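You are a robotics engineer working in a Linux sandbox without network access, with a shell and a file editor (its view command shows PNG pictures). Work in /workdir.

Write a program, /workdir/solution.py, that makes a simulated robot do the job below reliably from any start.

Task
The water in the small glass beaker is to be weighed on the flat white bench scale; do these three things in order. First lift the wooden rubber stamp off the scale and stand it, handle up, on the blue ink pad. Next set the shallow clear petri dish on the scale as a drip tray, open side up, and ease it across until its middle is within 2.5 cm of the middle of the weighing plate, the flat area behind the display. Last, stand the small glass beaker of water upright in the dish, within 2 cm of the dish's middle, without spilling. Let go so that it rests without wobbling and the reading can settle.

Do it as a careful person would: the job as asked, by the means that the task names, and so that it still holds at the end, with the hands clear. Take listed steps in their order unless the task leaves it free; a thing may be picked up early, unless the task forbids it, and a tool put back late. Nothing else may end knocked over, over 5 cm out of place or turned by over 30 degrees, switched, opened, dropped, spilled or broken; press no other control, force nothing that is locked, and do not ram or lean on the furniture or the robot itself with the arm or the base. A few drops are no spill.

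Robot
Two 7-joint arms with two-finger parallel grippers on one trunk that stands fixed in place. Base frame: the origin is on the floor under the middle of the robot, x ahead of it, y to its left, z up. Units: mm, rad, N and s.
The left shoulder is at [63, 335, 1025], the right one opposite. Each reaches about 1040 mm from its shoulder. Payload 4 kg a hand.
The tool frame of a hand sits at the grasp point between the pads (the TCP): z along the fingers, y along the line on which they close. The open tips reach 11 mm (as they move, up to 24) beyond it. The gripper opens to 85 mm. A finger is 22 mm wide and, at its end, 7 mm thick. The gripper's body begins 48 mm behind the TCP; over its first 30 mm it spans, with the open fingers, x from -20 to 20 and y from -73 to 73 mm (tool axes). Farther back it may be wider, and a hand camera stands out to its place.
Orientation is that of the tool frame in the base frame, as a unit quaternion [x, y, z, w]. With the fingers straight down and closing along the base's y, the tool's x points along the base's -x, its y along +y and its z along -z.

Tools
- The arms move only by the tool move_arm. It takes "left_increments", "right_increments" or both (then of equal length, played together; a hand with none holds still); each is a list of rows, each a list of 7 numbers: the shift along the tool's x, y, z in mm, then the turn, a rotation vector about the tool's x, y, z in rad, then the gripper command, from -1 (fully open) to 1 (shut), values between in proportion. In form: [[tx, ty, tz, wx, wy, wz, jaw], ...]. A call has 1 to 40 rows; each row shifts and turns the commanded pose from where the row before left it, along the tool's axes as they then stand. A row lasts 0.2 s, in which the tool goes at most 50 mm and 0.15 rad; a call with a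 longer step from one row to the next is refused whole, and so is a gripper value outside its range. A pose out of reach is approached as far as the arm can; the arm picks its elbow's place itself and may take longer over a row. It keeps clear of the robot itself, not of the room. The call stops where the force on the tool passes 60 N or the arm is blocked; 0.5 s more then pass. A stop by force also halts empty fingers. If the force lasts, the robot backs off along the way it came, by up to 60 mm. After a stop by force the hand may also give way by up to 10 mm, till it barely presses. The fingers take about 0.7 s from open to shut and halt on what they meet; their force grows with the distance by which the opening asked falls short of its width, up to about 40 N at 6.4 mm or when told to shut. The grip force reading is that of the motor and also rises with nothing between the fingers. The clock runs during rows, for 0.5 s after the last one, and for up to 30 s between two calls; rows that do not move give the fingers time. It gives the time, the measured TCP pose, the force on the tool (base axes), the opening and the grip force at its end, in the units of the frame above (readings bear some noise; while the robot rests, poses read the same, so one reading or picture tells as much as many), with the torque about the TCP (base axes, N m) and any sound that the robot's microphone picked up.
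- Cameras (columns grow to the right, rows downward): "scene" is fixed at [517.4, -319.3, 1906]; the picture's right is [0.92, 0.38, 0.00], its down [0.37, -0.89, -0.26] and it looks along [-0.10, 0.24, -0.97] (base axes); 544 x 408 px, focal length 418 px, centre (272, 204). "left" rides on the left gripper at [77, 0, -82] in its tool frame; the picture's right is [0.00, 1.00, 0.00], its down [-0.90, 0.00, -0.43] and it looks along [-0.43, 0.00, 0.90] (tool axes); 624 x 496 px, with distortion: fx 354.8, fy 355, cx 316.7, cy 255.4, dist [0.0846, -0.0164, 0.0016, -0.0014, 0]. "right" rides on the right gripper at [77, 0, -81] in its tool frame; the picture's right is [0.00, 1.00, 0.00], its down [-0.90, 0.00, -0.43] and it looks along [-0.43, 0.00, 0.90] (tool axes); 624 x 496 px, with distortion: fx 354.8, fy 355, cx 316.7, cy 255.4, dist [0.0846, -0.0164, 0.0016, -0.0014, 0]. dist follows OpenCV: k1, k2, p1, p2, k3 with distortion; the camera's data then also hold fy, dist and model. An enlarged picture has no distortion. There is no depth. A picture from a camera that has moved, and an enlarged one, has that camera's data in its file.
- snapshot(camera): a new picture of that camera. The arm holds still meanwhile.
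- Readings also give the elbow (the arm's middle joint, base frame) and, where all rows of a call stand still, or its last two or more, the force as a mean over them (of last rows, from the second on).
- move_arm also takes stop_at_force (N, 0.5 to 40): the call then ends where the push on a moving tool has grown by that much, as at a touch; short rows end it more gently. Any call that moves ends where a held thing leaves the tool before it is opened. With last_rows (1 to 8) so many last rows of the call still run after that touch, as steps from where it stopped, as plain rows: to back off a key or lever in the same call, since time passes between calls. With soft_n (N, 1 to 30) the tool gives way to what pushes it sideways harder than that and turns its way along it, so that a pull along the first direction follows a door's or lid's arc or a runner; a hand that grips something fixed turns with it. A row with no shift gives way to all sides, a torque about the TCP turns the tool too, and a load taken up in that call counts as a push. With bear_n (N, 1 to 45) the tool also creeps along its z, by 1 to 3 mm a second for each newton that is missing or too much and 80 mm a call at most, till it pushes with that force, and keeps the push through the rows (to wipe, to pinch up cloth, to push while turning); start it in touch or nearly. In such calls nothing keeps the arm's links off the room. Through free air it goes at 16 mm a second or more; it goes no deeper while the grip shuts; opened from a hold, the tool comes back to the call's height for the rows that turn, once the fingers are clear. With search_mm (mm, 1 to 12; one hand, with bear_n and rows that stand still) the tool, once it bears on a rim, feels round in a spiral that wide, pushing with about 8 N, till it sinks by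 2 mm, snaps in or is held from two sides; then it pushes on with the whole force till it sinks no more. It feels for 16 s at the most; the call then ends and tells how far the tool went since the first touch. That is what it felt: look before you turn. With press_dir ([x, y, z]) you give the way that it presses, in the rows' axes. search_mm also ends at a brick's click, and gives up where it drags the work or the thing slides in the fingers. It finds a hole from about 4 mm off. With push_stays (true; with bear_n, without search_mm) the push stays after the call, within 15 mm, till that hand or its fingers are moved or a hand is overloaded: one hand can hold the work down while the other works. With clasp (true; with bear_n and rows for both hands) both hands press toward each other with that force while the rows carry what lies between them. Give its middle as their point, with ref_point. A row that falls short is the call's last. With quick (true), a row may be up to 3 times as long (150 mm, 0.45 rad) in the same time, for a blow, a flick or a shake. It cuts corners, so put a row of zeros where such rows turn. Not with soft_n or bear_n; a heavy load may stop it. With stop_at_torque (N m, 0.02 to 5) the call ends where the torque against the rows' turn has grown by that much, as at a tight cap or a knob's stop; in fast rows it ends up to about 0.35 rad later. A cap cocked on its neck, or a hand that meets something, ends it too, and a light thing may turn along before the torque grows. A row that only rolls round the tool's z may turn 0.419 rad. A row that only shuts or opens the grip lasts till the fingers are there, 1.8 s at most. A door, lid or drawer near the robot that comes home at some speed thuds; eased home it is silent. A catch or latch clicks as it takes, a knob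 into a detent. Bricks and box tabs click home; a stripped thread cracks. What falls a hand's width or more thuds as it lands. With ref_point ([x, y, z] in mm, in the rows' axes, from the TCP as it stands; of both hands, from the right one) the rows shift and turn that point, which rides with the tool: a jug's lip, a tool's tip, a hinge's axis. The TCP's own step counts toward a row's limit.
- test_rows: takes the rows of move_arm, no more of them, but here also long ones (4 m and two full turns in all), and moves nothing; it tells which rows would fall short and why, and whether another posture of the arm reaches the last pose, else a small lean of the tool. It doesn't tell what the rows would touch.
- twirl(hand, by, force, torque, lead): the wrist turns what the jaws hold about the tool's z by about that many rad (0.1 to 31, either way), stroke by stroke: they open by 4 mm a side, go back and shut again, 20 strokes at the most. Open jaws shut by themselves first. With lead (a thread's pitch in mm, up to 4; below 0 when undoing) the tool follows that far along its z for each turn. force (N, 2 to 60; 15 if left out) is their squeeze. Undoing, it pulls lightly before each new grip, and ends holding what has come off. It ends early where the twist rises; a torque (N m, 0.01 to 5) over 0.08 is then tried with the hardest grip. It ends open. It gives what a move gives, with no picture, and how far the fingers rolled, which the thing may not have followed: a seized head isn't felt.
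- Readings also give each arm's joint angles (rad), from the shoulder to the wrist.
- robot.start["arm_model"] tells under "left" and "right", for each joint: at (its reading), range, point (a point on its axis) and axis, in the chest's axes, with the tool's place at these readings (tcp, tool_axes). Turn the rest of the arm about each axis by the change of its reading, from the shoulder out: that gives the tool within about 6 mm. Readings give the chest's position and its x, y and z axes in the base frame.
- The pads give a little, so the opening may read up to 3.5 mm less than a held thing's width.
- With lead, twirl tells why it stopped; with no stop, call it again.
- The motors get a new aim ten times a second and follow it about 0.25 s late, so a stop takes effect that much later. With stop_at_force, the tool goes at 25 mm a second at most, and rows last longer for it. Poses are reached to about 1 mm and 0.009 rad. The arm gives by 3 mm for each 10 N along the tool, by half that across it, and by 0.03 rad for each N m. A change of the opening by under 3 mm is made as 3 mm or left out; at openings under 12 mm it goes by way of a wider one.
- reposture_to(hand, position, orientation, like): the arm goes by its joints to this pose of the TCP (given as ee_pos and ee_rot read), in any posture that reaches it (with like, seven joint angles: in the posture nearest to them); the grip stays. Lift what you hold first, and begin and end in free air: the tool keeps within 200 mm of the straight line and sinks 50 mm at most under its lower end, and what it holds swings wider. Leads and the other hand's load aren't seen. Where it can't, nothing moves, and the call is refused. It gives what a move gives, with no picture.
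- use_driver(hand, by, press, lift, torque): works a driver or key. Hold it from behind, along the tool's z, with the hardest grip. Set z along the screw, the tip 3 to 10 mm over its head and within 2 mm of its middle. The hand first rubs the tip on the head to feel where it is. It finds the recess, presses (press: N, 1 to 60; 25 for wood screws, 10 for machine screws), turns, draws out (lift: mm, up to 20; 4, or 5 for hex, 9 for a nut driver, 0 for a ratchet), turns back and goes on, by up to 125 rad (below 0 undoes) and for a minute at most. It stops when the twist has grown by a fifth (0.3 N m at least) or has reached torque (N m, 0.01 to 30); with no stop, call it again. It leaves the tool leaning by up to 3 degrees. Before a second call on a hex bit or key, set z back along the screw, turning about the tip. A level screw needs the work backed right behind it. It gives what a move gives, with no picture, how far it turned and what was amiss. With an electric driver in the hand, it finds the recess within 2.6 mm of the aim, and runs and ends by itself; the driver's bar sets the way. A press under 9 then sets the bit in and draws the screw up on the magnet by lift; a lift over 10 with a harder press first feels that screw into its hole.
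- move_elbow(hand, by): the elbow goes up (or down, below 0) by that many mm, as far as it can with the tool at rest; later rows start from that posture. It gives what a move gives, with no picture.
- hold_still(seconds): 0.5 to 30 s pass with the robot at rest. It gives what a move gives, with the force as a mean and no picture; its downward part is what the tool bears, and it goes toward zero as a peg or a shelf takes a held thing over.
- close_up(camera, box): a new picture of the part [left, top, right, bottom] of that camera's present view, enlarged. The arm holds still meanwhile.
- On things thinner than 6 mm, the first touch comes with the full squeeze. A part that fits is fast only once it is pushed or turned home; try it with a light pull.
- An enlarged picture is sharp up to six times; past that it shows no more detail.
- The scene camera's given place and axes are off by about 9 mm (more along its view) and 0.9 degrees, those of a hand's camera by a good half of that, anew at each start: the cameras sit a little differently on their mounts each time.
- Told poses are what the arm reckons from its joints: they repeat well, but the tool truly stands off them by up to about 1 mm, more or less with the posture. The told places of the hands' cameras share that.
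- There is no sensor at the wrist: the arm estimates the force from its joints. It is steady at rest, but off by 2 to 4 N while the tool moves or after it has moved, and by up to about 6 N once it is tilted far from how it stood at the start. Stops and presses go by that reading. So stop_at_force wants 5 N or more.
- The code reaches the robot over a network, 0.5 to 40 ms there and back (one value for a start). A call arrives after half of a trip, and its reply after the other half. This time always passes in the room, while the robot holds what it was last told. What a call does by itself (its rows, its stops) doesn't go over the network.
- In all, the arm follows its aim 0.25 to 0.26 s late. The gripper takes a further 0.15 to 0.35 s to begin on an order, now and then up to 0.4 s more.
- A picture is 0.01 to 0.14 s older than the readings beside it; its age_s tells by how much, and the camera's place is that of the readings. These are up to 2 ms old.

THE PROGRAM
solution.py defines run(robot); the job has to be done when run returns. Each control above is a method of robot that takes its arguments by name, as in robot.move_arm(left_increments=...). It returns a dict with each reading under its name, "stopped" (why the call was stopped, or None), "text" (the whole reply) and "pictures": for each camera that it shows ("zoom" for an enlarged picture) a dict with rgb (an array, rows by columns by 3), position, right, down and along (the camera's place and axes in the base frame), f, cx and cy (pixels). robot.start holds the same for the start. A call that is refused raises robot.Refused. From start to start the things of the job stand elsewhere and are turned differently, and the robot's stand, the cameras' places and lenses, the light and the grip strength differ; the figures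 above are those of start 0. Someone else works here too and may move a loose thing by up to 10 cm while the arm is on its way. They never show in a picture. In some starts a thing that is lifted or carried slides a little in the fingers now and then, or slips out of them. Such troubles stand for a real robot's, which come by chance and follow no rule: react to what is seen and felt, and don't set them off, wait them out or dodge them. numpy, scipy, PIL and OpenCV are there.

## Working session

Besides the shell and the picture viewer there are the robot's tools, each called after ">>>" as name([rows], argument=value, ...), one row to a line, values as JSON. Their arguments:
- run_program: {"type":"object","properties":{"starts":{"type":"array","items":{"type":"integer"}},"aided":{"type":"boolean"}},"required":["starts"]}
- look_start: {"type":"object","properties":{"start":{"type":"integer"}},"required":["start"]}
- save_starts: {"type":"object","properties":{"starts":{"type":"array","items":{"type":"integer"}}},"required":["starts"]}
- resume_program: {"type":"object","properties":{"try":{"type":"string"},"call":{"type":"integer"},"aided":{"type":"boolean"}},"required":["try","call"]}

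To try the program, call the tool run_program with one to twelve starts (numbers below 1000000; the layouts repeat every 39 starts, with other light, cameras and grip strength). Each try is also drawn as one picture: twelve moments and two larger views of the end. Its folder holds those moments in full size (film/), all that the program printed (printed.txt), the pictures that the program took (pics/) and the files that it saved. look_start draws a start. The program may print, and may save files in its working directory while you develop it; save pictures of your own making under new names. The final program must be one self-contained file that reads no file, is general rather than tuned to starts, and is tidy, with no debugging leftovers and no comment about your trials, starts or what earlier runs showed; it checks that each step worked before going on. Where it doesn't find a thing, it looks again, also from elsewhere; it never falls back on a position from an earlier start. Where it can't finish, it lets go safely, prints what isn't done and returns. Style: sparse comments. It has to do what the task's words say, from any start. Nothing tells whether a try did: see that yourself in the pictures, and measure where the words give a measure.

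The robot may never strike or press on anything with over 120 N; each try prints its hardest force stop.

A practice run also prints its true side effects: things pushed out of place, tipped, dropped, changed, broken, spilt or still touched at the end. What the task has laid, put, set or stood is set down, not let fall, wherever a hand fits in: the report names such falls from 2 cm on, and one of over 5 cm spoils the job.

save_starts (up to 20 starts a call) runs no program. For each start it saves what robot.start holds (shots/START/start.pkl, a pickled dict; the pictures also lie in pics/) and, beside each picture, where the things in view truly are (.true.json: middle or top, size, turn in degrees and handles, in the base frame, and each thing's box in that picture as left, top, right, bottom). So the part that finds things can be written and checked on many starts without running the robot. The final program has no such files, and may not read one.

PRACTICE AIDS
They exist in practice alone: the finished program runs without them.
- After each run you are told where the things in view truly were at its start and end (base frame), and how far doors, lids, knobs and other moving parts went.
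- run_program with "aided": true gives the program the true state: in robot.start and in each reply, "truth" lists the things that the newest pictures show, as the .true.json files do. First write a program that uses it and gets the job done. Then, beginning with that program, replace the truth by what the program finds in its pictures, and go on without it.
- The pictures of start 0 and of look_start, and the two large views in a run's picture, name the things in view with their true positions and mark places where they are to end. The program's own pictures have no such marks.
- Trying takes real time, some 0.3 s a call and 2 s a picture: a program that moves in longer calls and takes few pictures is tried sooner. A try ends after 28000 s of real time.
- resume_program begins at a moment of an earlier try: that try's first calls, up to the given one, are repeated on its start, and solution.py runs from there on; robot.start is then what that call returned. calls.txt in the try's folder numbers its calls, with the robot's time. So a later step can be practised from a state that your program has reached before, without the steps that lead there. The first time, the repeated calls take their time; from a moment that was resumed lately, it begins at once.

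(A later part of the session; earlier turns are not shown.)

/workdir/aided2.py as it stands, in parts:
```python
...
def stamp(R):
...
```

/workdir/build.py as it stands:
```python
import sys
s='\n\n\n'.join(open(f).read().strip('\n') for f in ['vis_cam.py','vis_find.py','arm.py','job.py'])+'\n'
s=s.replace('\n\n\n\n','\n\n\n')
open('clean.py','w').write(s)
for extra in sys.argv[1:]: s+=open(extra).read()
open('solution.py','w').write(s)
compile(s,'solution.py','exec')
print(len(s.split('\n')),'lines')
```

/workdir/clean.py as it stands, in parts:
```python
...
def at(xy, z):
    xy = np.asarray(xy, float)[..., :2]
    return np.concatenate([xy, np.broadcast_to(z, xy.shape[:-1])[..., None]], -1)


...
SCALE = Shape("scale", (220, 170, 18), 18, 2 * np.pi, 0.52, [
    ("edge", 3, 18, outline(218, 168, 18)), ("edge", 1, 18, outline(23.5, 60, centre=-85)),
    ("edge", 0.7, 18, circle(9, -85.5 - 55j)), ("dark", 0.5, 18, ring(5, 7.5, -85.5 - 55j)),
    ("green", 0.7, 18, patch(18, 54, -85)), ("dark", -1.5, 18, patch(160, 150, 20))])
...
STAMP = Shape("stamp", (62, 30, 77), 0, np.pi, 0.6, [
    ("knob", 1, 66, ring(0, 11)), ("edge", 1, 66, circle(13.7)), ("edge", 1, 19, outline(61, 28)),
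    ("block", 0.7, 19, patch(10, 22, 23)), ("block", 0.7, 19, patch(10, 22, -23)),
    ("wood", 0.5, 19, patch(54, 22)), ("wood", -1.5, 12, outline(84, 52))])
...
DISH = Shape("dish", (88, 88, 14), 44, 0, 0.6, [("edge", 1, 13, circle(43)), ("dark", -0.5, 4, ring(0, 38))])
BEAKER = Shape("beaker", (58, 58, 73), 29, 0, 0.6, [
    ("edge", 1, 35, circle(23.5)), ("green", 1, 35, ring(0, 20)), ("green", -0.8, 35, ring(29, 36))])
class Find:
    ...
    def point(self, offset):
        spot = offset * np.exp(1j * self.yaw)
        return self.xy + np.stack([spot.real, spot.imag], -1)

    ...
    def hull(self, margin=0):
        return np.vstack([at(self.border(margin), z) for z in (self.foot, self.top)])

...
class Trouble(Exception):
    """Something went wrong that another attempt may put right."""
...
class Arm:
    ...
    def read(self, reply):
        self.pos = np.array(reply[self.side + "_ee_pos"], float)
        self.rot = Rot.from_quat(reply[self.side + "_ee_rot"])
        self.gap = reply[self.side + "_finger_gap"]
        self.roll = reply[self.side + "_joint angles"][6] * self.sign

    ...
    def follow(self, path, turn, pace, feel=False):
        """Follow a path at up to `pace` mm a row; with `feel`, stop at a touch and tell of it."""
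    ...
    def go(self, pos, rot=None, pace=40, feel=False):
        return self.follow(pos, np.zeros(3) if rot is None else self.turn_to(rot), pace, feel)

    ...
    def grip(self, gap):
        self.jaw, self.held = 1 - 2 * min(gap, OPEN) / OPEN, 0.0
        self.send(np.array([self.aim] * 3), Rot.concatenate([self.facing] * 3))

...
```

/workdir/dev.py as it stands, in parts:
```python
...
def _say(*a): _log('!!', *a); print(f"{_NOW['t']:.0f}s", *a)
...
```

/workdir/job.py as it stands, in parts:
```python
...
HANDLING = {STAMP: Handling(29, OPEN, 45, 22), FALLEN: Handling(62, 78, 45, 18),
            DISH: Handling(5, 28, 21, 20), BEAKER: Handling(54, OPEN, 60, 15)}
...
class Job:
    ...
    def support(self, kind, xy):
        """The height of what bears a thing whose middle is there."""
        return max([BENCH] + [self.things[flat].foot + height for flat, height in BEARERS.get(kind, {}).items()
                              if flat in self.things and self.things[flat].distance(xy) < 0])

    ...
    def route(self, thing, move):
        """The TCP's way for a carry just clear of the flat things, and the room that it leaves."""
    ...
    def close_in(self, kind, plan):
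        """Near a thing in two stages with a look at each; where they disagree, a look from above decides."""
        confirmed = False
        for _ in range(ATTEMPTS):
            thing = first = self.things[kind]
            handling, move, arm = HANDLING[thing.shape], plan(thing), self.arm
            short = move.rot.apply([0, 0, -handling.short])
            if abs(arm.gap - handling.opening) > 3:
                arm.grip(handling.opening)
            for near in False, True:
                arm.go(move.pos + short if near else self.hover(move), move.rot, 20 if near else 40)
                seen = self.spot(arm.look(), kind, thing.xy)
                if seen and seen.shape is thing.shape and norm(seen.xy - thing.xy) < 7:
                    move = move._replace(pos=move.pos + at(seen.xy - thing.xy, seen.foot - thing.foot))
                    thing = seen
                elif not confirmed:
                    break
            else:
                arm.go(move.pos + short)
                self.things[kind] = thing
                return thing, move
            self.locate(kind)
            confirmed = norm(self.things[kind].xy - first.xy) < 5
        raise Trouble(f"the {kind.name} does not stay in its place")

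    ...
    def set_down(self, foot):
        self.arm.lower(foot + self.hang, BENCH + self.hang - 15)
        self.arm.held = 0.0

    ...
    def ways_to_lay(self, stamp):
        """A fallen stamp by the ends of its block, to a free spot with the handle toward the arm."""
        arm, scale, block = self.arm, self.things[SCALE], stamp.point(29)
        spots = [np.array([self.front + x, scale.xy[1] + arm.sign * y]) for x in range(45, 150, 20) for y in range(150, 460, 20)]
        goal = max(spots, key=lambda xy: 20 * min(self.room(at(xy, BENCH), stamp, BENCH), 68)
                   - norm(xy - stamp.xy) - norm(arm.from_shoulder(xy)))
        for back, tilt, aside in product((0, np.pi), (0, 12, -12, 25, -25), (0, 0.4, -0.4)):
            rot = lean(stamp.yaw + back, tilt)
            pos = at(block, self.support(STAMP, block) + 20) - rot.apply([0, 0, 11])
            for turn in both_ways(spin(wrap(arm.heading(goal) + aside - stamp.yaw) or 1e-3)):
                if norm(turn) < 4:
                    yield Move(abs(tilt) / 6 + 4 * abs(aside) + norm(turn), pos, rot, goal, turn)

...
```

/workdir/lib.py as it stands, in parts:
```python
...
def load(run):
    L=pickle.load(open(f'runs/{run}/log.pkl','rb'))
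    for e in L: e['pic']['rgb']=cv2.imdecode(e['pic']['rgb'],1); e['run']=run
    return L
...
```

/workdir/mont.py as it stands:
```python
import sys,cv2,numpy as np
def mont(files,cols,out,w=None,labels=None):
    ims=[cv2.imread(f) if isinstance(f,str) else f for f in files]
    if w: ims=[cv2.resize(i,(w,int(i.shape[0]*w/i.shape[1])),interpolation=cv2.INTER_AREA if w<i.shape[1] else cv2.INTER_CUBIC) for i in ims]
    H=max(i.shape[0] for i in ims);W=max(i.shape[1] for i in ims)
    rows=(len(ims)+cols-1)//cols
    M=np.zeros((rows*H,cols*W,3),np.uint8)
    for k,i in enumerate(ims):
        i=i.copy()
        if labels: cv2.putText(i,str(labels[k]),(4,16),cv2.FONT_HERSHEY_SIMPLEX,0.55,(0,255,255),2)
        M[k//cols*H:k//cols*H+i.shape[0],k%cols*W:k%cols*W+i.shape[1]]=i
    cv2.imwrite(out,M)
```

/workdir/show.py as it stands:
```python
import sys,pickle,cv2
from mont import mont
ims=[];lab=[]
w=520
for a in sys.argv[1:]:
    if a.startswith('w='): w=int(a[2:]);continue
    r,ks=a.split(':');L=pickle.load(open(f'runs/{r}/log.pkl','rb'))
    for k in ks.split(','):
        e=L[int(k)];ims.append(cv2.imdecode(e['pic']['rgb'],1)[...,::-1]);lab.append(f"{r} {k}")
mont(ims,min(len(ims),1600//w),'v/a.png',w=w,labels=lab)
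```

>>> run_program(starts=[15,23,25,27,28,29,30,31], aided=true)

```text
start 15: the program ran to its end; ended at 180 s after 79 calls; force stops 0; side effects: none; picture: runs/012_start15/film.png
truly, at the start (base frame, mm): rubber stamp middle [565.0, -34.0, 966.0], turned -133.0 degrees; ink pad middle [596.0, -307.0, 916.0], turned -115.0 degrees; petri dish middle [539.0, 153.0, 917.0], turned 104.0 degrees; bench scale pan top [588.0, -50.0, 928.0], turned -90.0 degrees; small beaker middle [670.0, 113.0, 947.0], turned 98.0 degrees; bench scale tare button middle [484.0, -105.0, 929.0], slid to -0.0 (shut 0.0, open 2.0); bench scale middle [570.0, -50.0, 919.0], turned -90.0 degrees; sieve lid middle [630.0, 394.0, 972.0], turned -90.0 degrees; test sieve middle [630.0, 394.0, 944.0], turned -122.0 degrees
truly, at the end (base frame, mm): rubber stamp middle [596.0, -308.0, 960.0], turned -105.0 degrees; ink pad middle [596.0, -307.0, 916.0], turned -115.0 degrees; petri dish middle [539.0, 153.0, 917.0], turned 104.0 degrees; bench scale pan top [588.0, -50.0, 928.0], turned -90.0 degrees; small beaker middle [670.0, 113.0, 947.0], turned 98.0 degrees; sieve lid middle [630.0, 394.0, 972.0], turned -90.0 degrees; test sieve middle [630.0, 394.0, 944.0], turned -122.0 degrees; bench scale tare button middle [484.0, -105.0, 929.0], slid to -0.0 (shut 0.0, open 2.0); sieve pan middle [630.0, 394.0, 920.0], turned -90.0 degrees; long wing bolt middle [756.0, -314.0, 965.0], turned 78.0 degrees; long wing bolt middle [756.0, -370.0, 965.0], turned 152.0 degrees; bench scale middle [570.0, -50.0, 919.0], turned -90.0 degrees; long wing bolt middle [755.0, -248.0, 965.0], turned 4.0 degrees; long wing bolt middle [755.0, -187.0, 965.0], turned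 -70.0 degrees; soil core middle [762.0, -502.0, 939.0], turned -105.0 degrees; long wing bolt middle [814.0, -372.0, 965.0], turned -171.0 degrees
truly, parts that move: bench scale tare button slides from 0 (shut) to 2 (open) mm: -0 at the start, -0 to -0 on the way, -0 at the end
88s tipped toward -4 at [ 578.5 -160.4]
173s trouble: practice ends here @ _done
Not done (practice ends here): the dish is not set in the middle of the scale; the beaker is not stood in the dish.

start 23: the program ran to its end; ended at 204 s after 91 calls; force stops 0; side effects: none; picture: runs/012_start23/film.png
truly, at the start (base frame, mm): rubber stamp middle [653.0, -27.0, 966.0], turned 84.0 degrees; ink pad middle [512.0, -245.0, 916.0], turned 142.0 degrees; petri dish middle [542.0, 120.0, 917.0], turned -10.0 degrees; bench scale pan top [588.0, -50.0, 928.0], turned -90.0 degrees; small beaker middle [644.0, 119.0, 947.0], turned -84.0 degrees; bench scale tare button middle [484.0, -105.0, 929.0], slid to -0.0 (shut 0.0, open 2.0); sieve lid middle [630.0, 394.0, 972.0], turned -90.0 degrees; bench scale middle [570.0, -50.0, 919.0], turned -90.0 degrees; test sieve middle [630.0, 394.0, 944.0], turned -122.0 degrees; sieve pan middle [630.0, 394.0, 920.0], turned -90.0 degrees
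truly, at the end (base frame, mm): rubber stamp middle [514.0, -245.0, 960.0], turned -44.0 degrees; ink pad middle [512.0, -245.0, 916.0], turned 142.0 degrees; petri dish middle [542.0, 120.0, 917.0], turned -10.0 degrees; bench scale pan top [588.0, -50.0, 928.0], turned -90.0 degrees; small beaker middle [644.0, 119.0, 947.0], turned -84.0 degrees; sieve lid middle [630.0, 394.0, 972.0], turned -90.0 degrees; test sieve middle [630.0, 394.0, 944.0], turned -122.0 degrees; bench scale tare button middle [484.0, -105.0, 929.0], slid to -0.0 (shut 0.0, open 2.0); sieve pan middle [630.0, 394.0, 920.0], turned -90.0 degrees; long wing bolt middle [756.0, -314.0, 965.0], turned 78.0 degrees; long wing bolt middle [756.0, -370.0, 965.0], turned 152.0 degrees; bench scale middle [570.0, -50.0, 919.0], turned -90.0 degrees; long wing bolt middle [755.0, -248.0, 965.0], turned 4.0 degrees; long wing bolt middle [755.0, -187.0, 965.0], turned -70.0 degrees; soil core middle [762.0, -502.0, 939.0], turned -105.0 degrees; long wing bolt middle [814.0, -372.0, 965.0], turned -171.0 degrees
truly, parts that move: bench scale tare button slides from 0 (shut) to 2 (open) mm: -0 at the start, -0 to -0 on the way, -0 at the end
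84s tipped toward 160 at [ 599.9 -109.8]
108s trouble: the fingers shut to 30 mm @ _move_stamp/move_stamp/grasp/take
197s trouble: practice ends here @ _done
Not done (practice ends here): the dish is not set in the middle of the scale; the beaker is not stood in the dish.

start 25: the program ran to its end; ended at 192 s after 88 calls; force stops 0; side effects: none; picture: runs/012_start25/film.png
truly, at the start (base frame, mm): rubber stamp middle [550.0, -100.0, 966.0], turned 62.0 degrees; ink pad middle [612.0, -235.0, 916.0], turned -44.0 degrees; petri dish middle [519.0, 156.0, 917.0], turned -162.0 degrees; bench scale pan top [588.0, -50.0, 928.0], turned -90.0 degrees; small beaker middle [621.0, 136.0, 947.0], turned 179.0 degrees; bench scale middle [570.0, -50.0, 919.0], turned -90.0 degrees; bench scale tare button middle [484.0, -105.0, 929.0], slid to -0.0 (shut 0.0, open 2.0); sieve lid middle [630.0, 394.0, 972.0], turned -90.0 degrees; test sieve middle [630.0, 394.0, 944.0], turned -122.0 degrees; sieve pan middle [630.0, 394.0, 920.0], turned -90.0 degrees
truly, at the end (base frame, mm): rubber stamp middle [611.0, -234.0, 960.0], turned -45.0 degrees; ink pad middle [612.0, -235.0, 916.0], turned -44.0 degrees; petri dish middle [519.0, 156.0, 917.0], turned -162.0 degrees; bench scale pan top [588.0, -50.0, 928.0], turned -90.0 degrees; small beaker middle [621.0, 136.0, 947.0], turned 179.0 degrees; sieve lid middle [630.0, 394.0, 972.0], turned -90.0 degrees; test sieve middle [630.0, 394.0, 944.0], turned -122.0 degrees; bench scale tare button middle [484.0, -105.0, 929.0], slid to -0.0 (shut 0.0, open 2.0); sieve pan middle [630.0, 394.0, 920.0], turned -90.0 degrees; long wing bolt middle [756.0, -314.0, 965.0], turned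 78.0 degrees; long wing bolt middle [756.0, -370.0, 965.0], turned 152.0 degrees; bench scale middle [570.0, -50.0, 919.0], turned -90.0 degrees; long wing bolt middle [755.0, -247.0, 965.0], turned 4.0 degrees; long wing bolt middle [755.0, -187.0, 965.0], turned -70.0 degrees
truly, parts that move: bench scale tare button slides from 0 (shut) to 2 (open) mm: -0 at the start, -0 to -0 on the way, -0 at the end
90s tipped toward 126 at [ 603.2 -215.6]
138s trouble: nothing was felt below the hand @ _move_stamp/move_stamp/set_down/lower
139s trouble: nothing was felt below the hand @ let_go/set_down/lower
183s trouble: practice ends here @ _done
Not done (practice ends here): the dish is not set in the middle of the scale; the beaker is not stood in the dish.

start 27: the program ran to its end; ended at 174 s after 78 calls; force stops 0; side effects: none; picture: runs/012_start27/film.png
truly, at the start (base frame, mm): rubber stamp middle [524.0, 34.0, 966.0], turned -96.0 degrees; ink pad middle [576.0, -354.0, 916.0], turned -50.0 degrees; petri dish middle [541.0, 201.0, 917.0], turned -7.0 degrees; bench scale pan top [588.0, 50.0, 928.0], turned -90.0 degrees; small beaker middle [641.0, 243.0, 947.0], turned 91.0 degrees; bench scale tare button middle [484.0, -5.0, 929.0], slid to -0.0 (shut 0.0, open 2.0); bench scale middle [570.0, 50.0, 919.0], turned -90.0 degrees; long wing bolt middle [755.0, -87.0, 965.0], turned -70.0 degrees; long wing bolt middle [755.0, -148.0, 965.0], turned 4.0 degrees; long wing bolt middle [756.0, -214.0, 965.0], turned 78.0 degrees; long wing bolt middle [756.0, -270.0, 965.0], turned 152.0 degrees; long wing bolt middle [815.0, -84.0, 965.0], turned -33.0 degrees; long wing bolt middle [815.0, -151.0, 965.0], turned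 41.0 degrees; long bolt tray middle [785.0, -180.0, 918.0], turned -90.0 degrees; long wing bolt middle [814.0, -211.0, 965.0], turned 115.0 degrees; sieve lid middle [630.0, 494.0, 972.0], turned -90.0 degrees
truly, at the end (base frame, mm): rubber stamp middle [578.0, -351.0, 960.0], turned -57.0 degrees; ink pad middle [576.0, -354.0, 916.0], turned -50.0 degrees; petri dish middle [541.0, 201.0, 917.0], turned -7.0 degrees; bench scale pan top [588.0, 50.0, 928.0], turned -90.0 degrees; small beaker middle [641.0, 243.0, 947.0], turned 91.0 degrees; sieve lid middle [630.0, 494.0, 972.0], turned -90.0 degrees; test sieve middle [630.0, 494.0, 944.0], turned -122.0 degrees; sieve pan middle [630.0, 494.0, 920.0], turned -90.0 degrees; long wing bolt middle [756.0, -270.0, 965.0], turned 152.0 degrees; bench scale middle [570.0, 50.0, 919.0], turned -90.0 degrees; bench scale tare button middle [484.0, -5.0, 929.0], slid to -0.0 (shut 0.0, open 2.0); long wing bolt middle [756.0, -214.0, 965.0], turned 78.0 degrees; soil core middle [762.0, -402.0, 939.0], turned -105.0 degrees; soil core middle [762.0, -480.0, 939.0], turned -98.0 degrees; long wing bolt middle [755.0, -148.0, 965.0], turned 4.0 degrees
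truly, parts that move: bench scale tare button slides from 0 (shut) to 2 (open) mm: -0 at the start, -0 to -0 on the way, -0 at the end
87s tipped toward -15 at [ 573.4 -326. ]
167s trouble: practice ends here @ _done
Not done (practice ends here): the dish is not set in the middle of the scale; the beaker is not stood in the dish.

start 28: the program ran to its end; ended at 168 s after 77 calls; force stops 0; side effects: none; picture: runs/012_start28/film.png
truly, at the start (base frame, mm): rubber stamp middle [603.0, 5.0, 966.0], turned -160.0 degrees; ink pad middle [580.0, -457.0, 916.0], turned -40.0 degrees; petri dish middle [580.0, 170.0, 917.0], turned -132.0 degrees; bench scale pan top [638.0, -50.0, 928.0], turned -90.0 degrees; small beaker middle [697.0, 130.0, 947.0], turned 130.0 degrees; bench scale tare button middle [534.0, -105.0, 929.0], slid to -0.0 (shut 0.0, open 2.0); bench scale middle [620.0, -50.0, 919.0], turned -90.0 degrees; sieve lid middle [680.0, 394.0, 972.0], turned -90.0 degrees; test sieve middle [680.0, 394.0, 944.0], turned -122.0 degrees; sieve pan middle [680.0, 394.0, 920.0], turned -90.0 degrees
truly, at the end (base frame, mm): rubber stamp middle [581.0, -456.0, 960.0], turned 111.0 degrees; ink pad middle [580.0, -457.0, 916.0], turned -40.0 degrees; petri dish middle [580.0, 170.0, 917.0], turned -132.0 degrees; bench scale pan top [638.0, -50.0, 928.0], turned -90.0 degrees; small beaker middle [697.0, 130.0, 947.0], turned 130.0 degrees; sieve lid middle [680.0, 394.0, 972.0], turned -90.0 degrees; bench scale tare button middle [534.0, -105.0, 929.0], slid to -0.0 (shut 0.0, open 2.0); test sieve middle [680.0, 394.0, 944.0], turned -122.0 degrees; sieve pan middle [680.0, 394.0, 920.0], turned -90.0 degrees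; bench scale middle [620.0, -50.0, 919.0], turned -90.0 degrees; long wing bolt middle [806.0, -314.0, 965.0], turned 78.0 degrees; long wing bolt middle [806.0, -370.0, 965.0], turned 152.0 degrees
truly, parts that move: bench scale tare button slides from 0 (shut) to 2 (open) mm: -0 at the start, -0 to -0 on the way, -0 at the end
91s tipped toward 147 at [ 614.3 -180.8]
161s trouble: practice ends here @ _done
Not done (practice ends here): the dish is not set in the middle of the scale; the beaker is not stood in the dish.

start 29: the program ran to its end; ended at 249 s after 111 calls; force stops 0; side effects: none; picture: runs/012_start29/film.png
truly, at the start (base frame, mm): rubber stamp middle [632.0, -11.0, 966.0], turned 59.0 degrees; ink pad middle [583.0, -396.0, 916.0], turned 166.0 degrees; petri dish middle [505.0, 213.0, 917.0], turned 132.0 degrees; bench scale pan top [588.0, 0.0, 928.0], turned -90.0 degrees; small beaker middle [667.0, 154.0, 947.0], turned -6.0 degrees; bench scale tare button middle [484.0, -55.0, 929.0], slid to -0.0 (shut 0.0, open 2.0); bench scale middle [570.0, 0.0, 919.0], turned -90.0 degrees; long wing bolt middle [755.0, -137.0, 965.0], turned -70.0 degrees; long wing bolt middle [755.0, -198.0, 965.0], turned 4.0 degrees; long wing bolt middle [756.0, -264.0, 965.0], turned 78.0 degrees; long wing bolt middle [756.0, -320.0, 965.0], turned 152.0 degrees; long wing bolt middle [815.0, -134.0, 965.0], turned -33.0 degrees; long wing bolt middle [815.0, -201.0, 965.0], turned 41.0 degrees; long bolt tray middle [785.0, -230.0, 918.0], turned -90.0 degrees; long wing bolt middle [814.0, -261.0, 965.0], turned 115.0 degrees; long wing bolt middle [814.0, -322.0, 965.0], turned -171.0 degrees
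truly, at the end (base frame, mm): rubber stamp middle [584.0, -394.0, 960.0], turned 118.0 degrees; ink pad middle [583.0, -396.0, 916.0], turned 166.0 degrees; petri dish middle [505.0, 213.0, 917.0], turned 132.0 degrees; bench scale pan top [588.0, 0.0, 928.0], turned -90.0 degrees; small beaker middle [667.0, 154.0, 947.0], turned -6.0 degrees; sieve lid middle [630.0, 444.0, 972.0], turned -90.0 degrees; test sieve middle [630.0, 444.0, 944.0], turned -122.0 degrees; sieve pan middle [630.0, 444.0, 920.0], turned -90.0 degrees; bench scale tare button middle [484.0, -55.0, 929.0], slid to -0.0 (shut 0.0, open 2.0); long wing bolt middle [756.0, -320.0, 965.0], turned 152.0 degrees; long wing bolt middle [756.0, -264.0, 965.0], turned 78.0 degrees; long wing bolt middle [755.0, -198.0, 965.0], turned 4.0 degrees; soil core middle [762.0, -452.0, 939.0], turned -105.0 degrees; bench scale middle [570.0, 0.0, 919.0], turned -90.0 degrees; long wing bolt middle [755.0, -137.0, 965.0], turned -70.0 degrees
truly, parts that move: bench scale tare button slides from 0 (shut) to 2 (open) mm: -0 at the start, -0 to -0 on the way, -0 at the end
89s tipped toward 75 at [ 607.  -205.5]
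243s trouble: practice ends here @ _done
Not done (practice ends here): the dish is not set in the middle of the scale; the beaker is not stood in the dish.

start 30: the program ran to its end; ended at 215 s after 96 calls; force stops 0; side effects: none; picture: runs/012_start30/film.png
truly, at the start (base frame, mm): rubber stamp middle [670.0, 62.0, 966.0], turned -21.0 degrees; ink pad middle [537.0, -232.0, 916.0], turned 38.0 degrees; petri dish middle [569.0, 219.0, 917.0], turned 139.0 degrees; bench scale pan top [638.0, 0.0, 928.0], turned -90.0 degrees; small beaker middle [685.0, 222.0, 947.0], turned -60.0 degrees; bench scale tare button middle [534.0, -55.0, 929.0], slid to -0.0 (shut 0.0, open 2.0); bench scale middle [620.0, 0.0, 919.0], turned -90.0 degrees; sieve lid middle [680.0, 444.0, 972.0], turned -90.0 degrees; test sieve middle [680.0, 444.0, 944.0], turned -122.0 degrees; sieve pan middle [680.0, 444.0, 920.0], turned -90.0 degrees
truly, at the end (base frame, mm): rubber stamp middle [574.0, -314.0, 960.0], turned -159.0 degrees; ink pad middle [576.0, -314.0, 916.0], turned 21.0 degrees; petri dish middle [569.0, 219.0, 917.0], turned 139.0 degrees; bench scale pan top [638.0, 0.0, 928.0], turned -90.0 degrees; small beaker middle [685.0, 222.0, 947.0], turned -60.0 degrees; sieve lid middle [680.0, 444.0, 972.0], turned -90.0 degrees; test sieve middle [680.0, 444.0, 944.0], turned -122.0 degrees; sieve pan middle [680.0, 444.0, 920.0], turned -90.0 degrees; bench scale tare button middle [534.0, -55.0, 929.0], slid to -0.0 (shut 0.0, open 2.0); long wing bolt middle [806.0, -320.0, 965.0], turned 152.0 degrees; long wing bolt middle [806.0, -264.0, 965.0], turned 78.0 degrees
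truly, parts that move: bench scale tare button slides from 0 (shut) to 2 (open) mm: -0 at the start, -0 to -0 on the way, -0 at the end
95s tipped toward -90 at [ 566.  -175.1]
208s trouble: practice ends here @ _done
Not done (practice ends here): the dish is not set in the middle of the scale; the beaker is not stood in the dish.

start 31: the program ran to its end; ended at 317 s after 188 calls; force stops 0; side effects: stamp tipped; picture: runs/012_start31/film.png
truly, at the start (base frame, mm): rubber stamp middle [645.0, -24.0, 966.0], turned 66.0 degrees; ink pad middle [596.0, -389.0, 916.0], turned -116.0 degrees; petri dish middle [554.0, 177.0, 917.0], turned -57.0 degrees; bench scale pan top [638.0, -50.0, 928.0], turned -90.0 degrees; small beaker middle [692.0, 119.0, 947.0], turned 129.0 degrees; bench scale tare button middle [534.0, -105.0, 929.0], slid to -0.0 (shut 0.0, open 2.0); bench scale middle [620.0, -50.0, 919.0], turned -90.0 degrees
truly, at the end (base frame, mm): rubber stamp middle [565.0, -162.0, 930.0], turned 101.0 degrees; ink pad middle [596.0, -389.0, 916.0], turned -116.0 degrees; petri dish middle [554.0, 177.0, 917.0], turned -57.0 degrees; bench scale pan top [638.0, -50.0, 928.0], turned -90.0 degrees; small beaker middle [692.0, 119.0, 947.0], turned 129.0 degrees; sieve lid middle [680.0, 394.0, 972.0], turned -90.0 degrees; bench scale tare button middle [534.0, -106.0, 929.0], slid to -0.0 (shut 0.0, open 2.0); test sieve middle [680.0, 394.0, 944.0], turned -122.0 degrees; sieve pan middle [680.0, 394.0, 920.0], turned -90.0 degrees; bench scale middle [620.0, -50.0, 919.0], turned -90.0 degrees; long wing bolt middle [806.0, -314.0, 965.0], turned 78.0 degrees; long wing bolt middle [806.0, -370.0, 965.0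], turned 152.0 degrees
truly, parts that move: bench scale tare button slides from 0 (shut) to 2 (open) mm: -0 at the start, -0 to -0 on the way, -0 at the end
91s tipped toward -177 at [ 629.8 -150.6]
118s trouble: the fingers shut to 68 mm @ _move_stamp/move_stamp/grasp/take
150s trouble: the fingers shut to 68 mm @ _move_stamp/move_stamp/grasp/take
182s trouble: the fingers shut to 68 mm @ _move_stamp/move_stamp/grasp/take
212s trouble: the fingers shut to 68 mm @ _move_stamp/move_stamp/grasp/take
243s trouble: the fingers shut to 67 mm @ _move_stamp/move_stamp/grasp/take
272s trouble: the fingers shut to 68 mm @ _move_stamp/move_stamp/grasp/take
304s trouble: the fingers shut to 68 mm @ _move_stamp/move_stamp/grasp/take
309s trouble: the fingers shut to 68 mm @ 
Not done (the fingers shut to 68 mm): the stamp is not stood on the ink pad; the dish is not set in the middle of the scale; the beaker is not stood in the dish.
```

```bash
cd /workdir && f(){ echo == $1; cut -c1-170 runs/012_start$1/log.txt | awk -v a=$2 -v b=$3 '$1>a && $1<b' | grep -v "  pic \|look_down/g\|close_in/g\|back_out" | sed 's/_move_stamp\///; s/stopped in row.*/TOUCH/'; }; f 31 90 125; f 25 120 150; f 23 84 112; grep "> ink" runs/012_start30/log.txt; grep "> stamp\|plan" runs/012_start29/log.txt; python show.py 012_start31:9,10,11
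```

```text
== 31
90.8 #42 r go/follow [591.9, -154.2, 1045.4] F [0.6, 0.0, -0.9] gap 0.0  
90.8 #42 !! tipped toward -177 at [ 629.8 -150.6]
93.8 #45       > stamp [570.0, -167.0, 929.0] 96.0 100
93.8 #45     match fallen [ 569.  -168.6] yaw 5 foot 910 score 0.83 err [-1.  -1.6] ok
93.8 #46     plan stamp [ 597.9 -165.9  941. ] [5.3 0. ] goal [ 592.7 -219.6] turn [0. 0. 7.] 0
98.9 #49     match fallen [ 564.9 -167.9] yaw 12 foot 910 score 0.58 err [-5.1 -0.9] NO
102.9 #52     match fallen [ 571.3 -167.9] yaw 2 foot 910 score 0.88 err [ 1.3 -0.9] ok
102.9 #53     plan stamp [ 600.3 -166.9  941. ] [2. 0.] goal [ 592.7 -219.6] turn [ 0.   0.  10.3] 0
109.4 #56     match fallen [ 566.5 -169.7] yaw 5 foot 910 score 0.58 err [-3.5 -2.7] NO
112.0 #58     match fallen [ 568.9 -168.6] yaw -0 foot 910 score 0.48 err [-1.1 -1.6] NO
116.4 #60 r move_stamp/grasp/go/follow [600.2, -166.6, 940.9] F [-0.5, -0.4, 0.8] gap 78.4  
118.5 #61 r move_stamp/grasp/take/grip [599.8, -164.3, 944.1] F [-0.2, 1.6, 4.7] gap 68.1  
118.5 #61 !! trouble: the fingers shut to 68 mm @ move_stamp/grasp/take
120.2 #62 r let_go/grip [599.8, -164.4, 944.1] F [-0.3, -0.6, -1.5] gap 85.1  
124.0 #65     match fallen [ 570.6 -169.2] yaw 3 foot 910 score 0.86 err [ 1.6 -3.2] ok
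124.0 #66     plan stamp [ 599.6 -167.5  941. ] [3.3 0. ] goal [ 592.7 -219.6] turn [0. 0. 9.] 0
== 25
121.5 #59     match fallen [ 561.1 -179.9] yaw 307 foot 910 score 0.62 err [-2.9  6.1] NO
126.5 #61 r move_stamp/grasp/go/follow [578.2, -205.7, 952.4] F [-2.9, 1.3, 0.9] gap 78.3  
128.3 #62 r move_stamp/grasp/take/grip [578.2, -205.8, 952.6] F [-2.6, 1.6, 0.5] gap 62.0  
130.4 #63 r move_stamp/carry/go/follow [577.8, -205.7, 984.3] F [-3.3, -0.2, -0.4] gap 62.0  
133.3 #64 r move_stamp/carry/follow [569.5, -320.2, 967.7] F [-2.8, 0.3, 1.6] gap 62.0  
138.0 #65 r move_stamp/set_down/lower/go/follow [570.8, -319.6, 940.5] F [0.8, 2.3, 5.6] gap 62.0  
138.0 #65 !! trouble: nothing was felt below the hand @ move_stamp/set_down/lower
138.8 #66 r let_go/set_down/lower/go/follow [570.5, -319.7, 940.2] F [0.2, 2.3, 5.6] gap 62.0  
138.8 #66 !! trouble: nothing was felt below the hand @ let_go/set_down/lower
140.5 #67 r let_go/grip [570.4, -319.7, 940.2] F [-1.1, 2.1, 0.7] gap 84.7  
144.7 #70       > stamp [547.0, -320.0, 925.0] 92.0 89
144.7 #70     match fallen [ 546.1 -318.7] yaw 1 foot 910 score 0.81 err [-0.9  1.3] ok
144.7 #71     plan stamp [ 559.6 -318.3  933. ] [  1.4 -48. ] goal [ 612.1 -235. ] turn [ 100.9   43.  -102. ] 0
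149.7 #74     match fallen [ 544.9 -320. ] yaw 2 foot 910 score 0.79 err [-2.1 -0. ] ok
== 23
84.5 #40 r go/follow [563.7, -103.4, 1045.2] F [-0.4, -1.5, -1.3] gap 0.0  
84.5 #40 !! tipped toward 160 at [ 599.9 -109.8]
87.7 #43       > stamp [553.0, -90.0, 943.0] 67.0 89
87.7 #43     match fallen [553.4 -90.1] yaw 337 foot 928 score 0.91 err [ 0.4 -0.1] ok
87.7 #44     plan stamp [ 580.  -101.6  959. ] [156.6   0. ] goal [ 641.8 -220.3] turn [ 0.   0.  34.6] 0
99.3 #47     match fallen [554.1 -93. ] yaw 337 foot 928 score 0.89 err [ 1.1 -3. ] ok
102.1 #49       > stamp [596.0, -86.0, 943.0] 69.0 89
102.1 #49     match fallen [560.  -92.1] yaw 337 foot 928 score 0.84 err [-36.   -6.1] ok
106.8 #51 r move_stamp/grasp/go/follow [587.1, -104.9, 959.0] F [-1.4, -1.1, 0.9] gap 78.4  
108.5 #52 r move_stamp/grasp/take/grip [587.1, -104.8, 959.4] F [-1.2, -1.1, 1.1] gap 30.0  
108.5 #52 !! trouble: the fingers shut to 30 mm @ move_stamp/grasp/take
109.9 #53 r let_go/grip [587.0, -104.8, 959.4] F [-1.0, -1.1, 0.4] gap 60.5  
0.0 #0       > ink pad [537.0, -232.0, 916.0] 38.0 0
98.1 #45       > ink pad [576.0, -314.0, 916.0] 21.0 0
0.0 #0       > stamp [632.0, -11.0, 966.0] 59.0 0
43.9 #22     plan stamp [633.6  -9.9 991. ] [ 29.7 -28. ] goal [ 582.8 -393.6] turn [  0.    0.  -73.9] 0
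92.6 #43       > stamp [624.0, -247.0, 925.0] 9.0 89
92.6 #44     plan stamp [ 617.5 -218.2  941. ] [-80.6   0. ] goal [ 600.6 -248.5] turn [  0.    0.  -90.2] 0
128.7 #59       > stamp [599.0, -249.0, 925.0] -81.0 89
128.7 #60     plan stamp [ 612.3 -248.   933. ] [  8.7 -48. ] goal [ 582.8 -393.6] turn [ 112.5   37.3 -116.9] 0
170.2 #77       > stamp [635.0, -354.0, 930.0] 119.0 101
170.2 #78     plan stamp [ 611.3 -364.1  953. ] [-154.9    0. ] goal [ 540.6 -268.5] turn [  0.    0.  162.8] 0
206.5 #93       > stamp [549.0, -265.0, 925.0] -84.0 89
206.5 #94     plan stamp [ 560.4 -263.4  933. ] [  5.7 -48. ] goal [ 582.8 -393.6] turn [ 112.3   34.  -115.1] 0
242.9 #109       > stamp [584.0, -394.0, 960.0] 118.0 0
```

View /workdir/v/a.png

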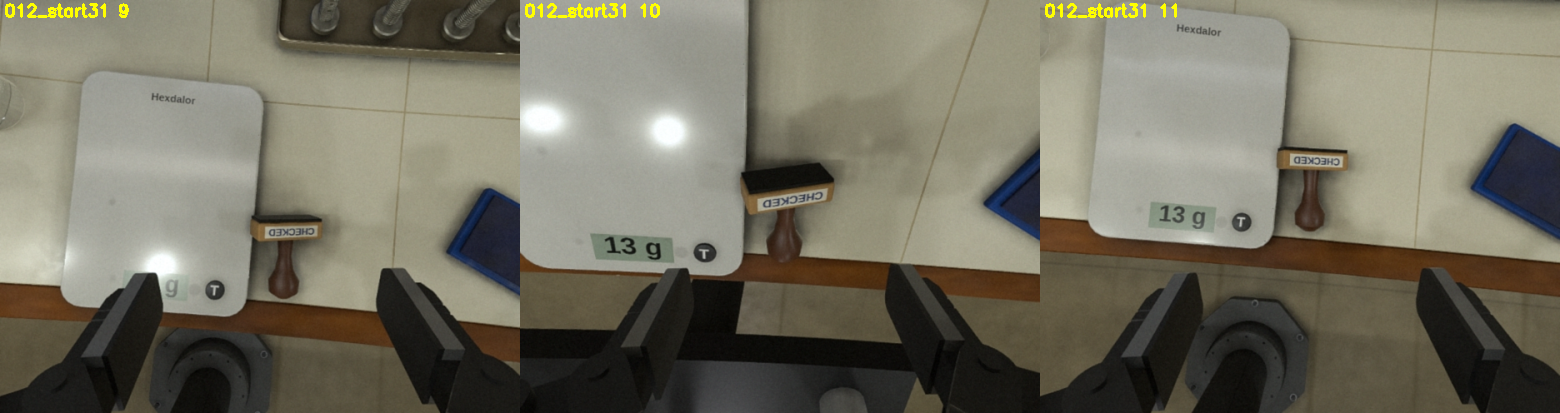

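```bash
cd /workdir && f(){ echo == $1; cut -c1-170 runs/012_start$1/log.txt | awk -v a=$2 -v b=$3 '$1>a && $1<b' | grep -v "look_down/g\|close_in/g" | sed 's/_move_stamp\///; s/stopped in row.*/TOUCH/'; }; f 29 128 171; f 29 225 243; python show.py 012_start23:10,11,12; ls runs/012_start29/film
```

```text
== 29
128.7 #59       > stamp [599.0, -249.0, 925.0] -81.0 89
128.7 #59   pic 12 stamp_is_set/locate/look_down
128.7 #59     match fallen [ 598.9 -250. ] yaw 9 foot 910 score 0.91 err [-0.1 -1. ] ok
128.7 #60     plan stamp [ 612.3 -248.   933. ] [  8.7 -48. ] goal [ 582.8 -393.6] turn [ 112.5   37.3 -116.9] 0
135.3 #63   pic 13 move_stamp/close_in
135.3 #63     match fallen [ 597.1 -248.4] yaw 8 foot 910 score 0.87 err [-1.9  0.6] ok
141.4 #65   pic 14 move_stamp/close_in
141.4 #65     match fallen [ 598.8 -248.9] yaw 9 foot 910 score 0.90 err [-0.2  0.1] ok
145.6 #67 r move_stamp/grasp/go/follow [612.9, -246.5, 933.0] F [1.5, -1.4, -0.6] gap 78.5  
147.6 #68 r move_stamp/grasp/take/grip [612.5, -246.6, 932.3] F [2.0, -0.9, -0.5] gap 61.9  
148.9 #69 r move_stamp/carry/go/follow [612.0, -246.5, 948.1] F [0.5, 0.7, -1.4] gap 61.9  
155.9 #70 r move_stamp/carry/follow [575.9, -396.9, 961.1] F [0.6, 1.2, -1.8] gap 61.9  
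157.7 #71 r move_stamp/set_down/lower/go/follow [575.5, -396.6, 957.4] F [0.6, 1.8, -0.3] gap 61.9 TOUCH
158.4 #72 r move_stamp/set_down/lower/go/follow [575.1, -396.8, 959.2] F [0.7, 0.4, -2.5] gap 61.9  
159.9 #73 r move_stamp/set_down/lower/go/follow [575.5, -396.3, 957.2] F [-1.2, -0.3, -0.5] gap 61.9 TOUCH
161.4 #74 r move_stamp/let_go/grip [575.5, -396.3, 957.1] F [0.3, -0.3, -1.2] gap 85.1  
163.7 #75 r move_stamp/let_go/back_out/go/follow [509.3, -431.9, 1039.5] F [0.6, 0.5, -0.5] gap 85.1  
170.2 #77       > stamp [635.0, -354.0, 930.0] 119.0 101
170.2 #77   pic 15 stamp_is_set/locate/look_down
170.2 #77     match fallen [ 637.5 -351.8] yaw 205 foot 910 score 0.70 err [2.5 2.2] ok
170.2 #78     plan stamp [ 611.3 -364.1  953. ] [-154.9    0. ] goal [ 540.6 -268.5] turn [  0.    0.  162.8] 0
== 29
229.5 #104 r move_stamp/carry/follow [575.9, -398.2, 961.5] F [3.1, 0.7, -1.3] gap 61.9  
232.6 #105 r move_stamp/set_down/lower/go/follow [576.3, -398.2, 948.2] F [2.0, 1.0, 0.2] gap 61.9 TOUCH
233.9 #106 r move_stamp/let_go/grip [576.3, -398.2, 948.2] F [2.1, 1.0, -0.5] gap 85.1  
236.4 #107 r move_stamp/let_go/back_out/go/follow [503.0, -436.4, 1040.3] F [0.7, 0.0, -2.9] gap 85.1  
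242.9 #109       > stamp [584.0, -394.0, 960.0] 118.0 0
242.9 #109   pic 21 stamp_is_set/locate/look_down
242.9 #109     match stamp [ 584.2 -395.2] yaw 117 foot 922 score 0.90 err [ 0.2 -1.2] ok
242.9 #109     match ink pad [ 582.1 -395.6] yaw 166 foot 910 score 0.93 err [-0.9  0.4] ok
242.9 #109 !! trouble: practice ends here @ _done
00_0s.png
01_27s.png
02_40s.png
03_67s.png
04_81s.png
05_101s.png
06_115s.png
07_141s.png
08_158s.png
09_191s.png
10_215s.png
11_249s.png
```

View /workdir/v/a.png

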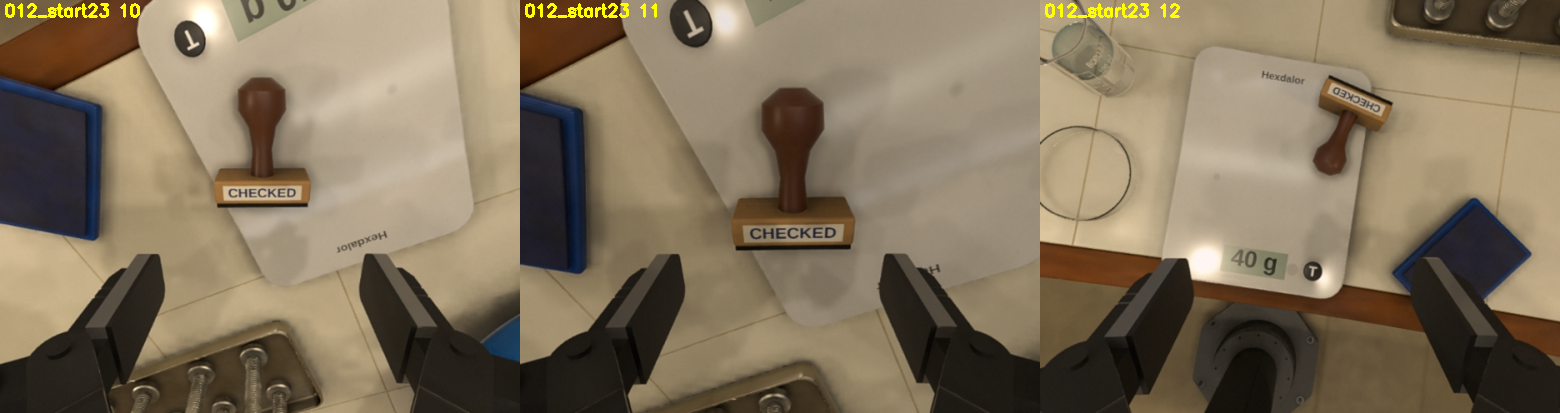

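```bash
cd /workdir && python - <<'E'
import glob,pickle,numpy as np
for d in sorted(glob.glob('runs/0*')):
    try: L=pickle.load(open(d+'/log.pkl','rb'))
    except Exception: continue
    try:
      for a,b in zip(L,L[1:]):
        for n in b['truth']:
            if n in a['truth']:
                p,q=np.array(a['truth'][n]['centre']),np.array(b['truth'][n]['centre'])
                if np.linalg.norm(p-q)>8 and abs(p[2]-q[2])<1.5 and a['truth'][n]['tilt']==b['truth'][n]['tilt'] and (n!='stamp' or 'close_in' in b['tag']):
                    print(d[5:],n,p[:2],q[:2],f"t {a['t']:.0f}-{b['t']:.0f}",a['tag'][-25:],'|',b['tag'][-25:],'dist',np.linalg.norm(a['pos']-p).round(),np.linalg.norm(b['pos']-p).round())
    except Exception as e: print(d,'skip',e)
E
python - <<'E'
from PIL import Image
Image.open('/workdir/runs/012_start29/film/08_158s.png').save('/workdir/v/a.png')
E
```

```text
runs/004_start0 skip 't'
runs/005_start0 skip 't'
runs/005_start21 skip 't'
runs/006_start0 skip 't'
runs/006_start1 skip 't'
runs/006_start2 skip 't'
runs/006_start3 skip 't'
runs/006_start4 skip 't'
runs/006_start5 skip 't'
runs/006_start6 skip 't'
runs/006_start8 skip 't'
008_start1 dish [570. 190.] [546. 144.] t 82-84 move_dish/close_in | move_dish/close_in dist 143.0 63.0
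009_start9 dish [547. 177.] [593. 235.] t 74-76 move_dish/close_in | move_dish/close_in dist 142.0 61.0
010_start14 dish [503. 200.] [519. 291.] t 76-78 move_dish/close_in | move_dish/close_in dist 142.0 60.0
012_start23 stamp [553. -90.] [596. -86.] t 99-102 stamp/move_stamp/close_in | stamp/move_stamp/close_in dist 111.0 68.0
012_start30 ink pad [ 537. -232.] [ 576. -314.] t 65-98 _move_stamp/close_in | p_is_set/locate/look_down dist 332.0 195.0
```

View /workdir/v/a.png

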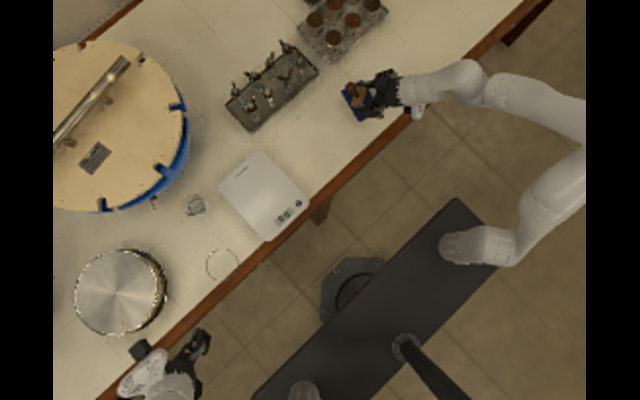

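```bash
cd /workdir && python - <<'E'
s=open('job.py').read()
s=s.replace('''        """Near a thing in two stages with a look at each; where they disagree, a look from above decides."""''','''        """Near a thing in stages with a look at each; where they disagree, a look from above decides."""''')
s=s.replace("            for near in False, True:\n","            for near in False, True, True:\n")
s=s.replace("""                arm.go(move.pos + short)
                self.things[kind] = thing
""","""                self.things[kind] = thing
""")
s=s.replace("BENCH + self.hang - 15)","BENCH + self.hang - 30)")
s=s.replace("""        arm, scale, block = self.arm, self.things[SCALE], stamp.point(29)
""","""        arm, scale, block = self.arm, self.things[SCALE], stamp.point(29)
        beside = max(self.support(STAMP, xy) for xy in stamp.point(np.add.outer((18, 40), (-47j, 47j)).ravel()))
        tips = at(block, max(self.support(STAMP, block) + 20, beside + 9))
""")
s=s.replace("            pos = at(block, self.support(STAMP, block) + 20) - rot.apply([0, 0, 11])\n","            pos = tips - rot.apply([0, 0, 11])\n")
open('job.py','w').write(s)
E
cat > inj_drop.py <<'E'


# ---- practice only: open the fingers in the middle of the first carry of the dish (and the beaker) ----
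_carry0 = Job.carry
_dropped = set()
_WHICH = (DISH,)
def _carry(s, thing, move):
    if thing.shape not in _WHICH or thing.shape in _dropped: return _carry0(s, thing, move)
    _dropped.add(thing.shape)
    rng = np.random.default_rng(int(abs(thing.xy[1]) * 1000) % 9973)
    arm = s.arm
    path, _ = s.route(thing, move._replace(pos=arm.aim, rot=arm.facing))
    s.hang = -Rot.from_rotvec(move.turn).apply(thing.hull() - arm.aim)[:, 2].min()
    k = int(rng.integers(4, 13))
    arm.go(path[0], pace=6)
    arm.follow(path[1:k + 1], move.turn * k / 15, HANDLING[thing.shape].pace)
    arm.grip(arm.gap + 14); arm.grip(0) if thing.shape is BEAKER and False else None
    thing.xy = move.goal + (arm.pos - path[-1])[:2]
    _say('let fall at', k, thing.xy)
    raise Trouble('practice slip')
Job.carry = _carry
E
python build.py dev.py inj_drop.py
```

```text
962 lines
```

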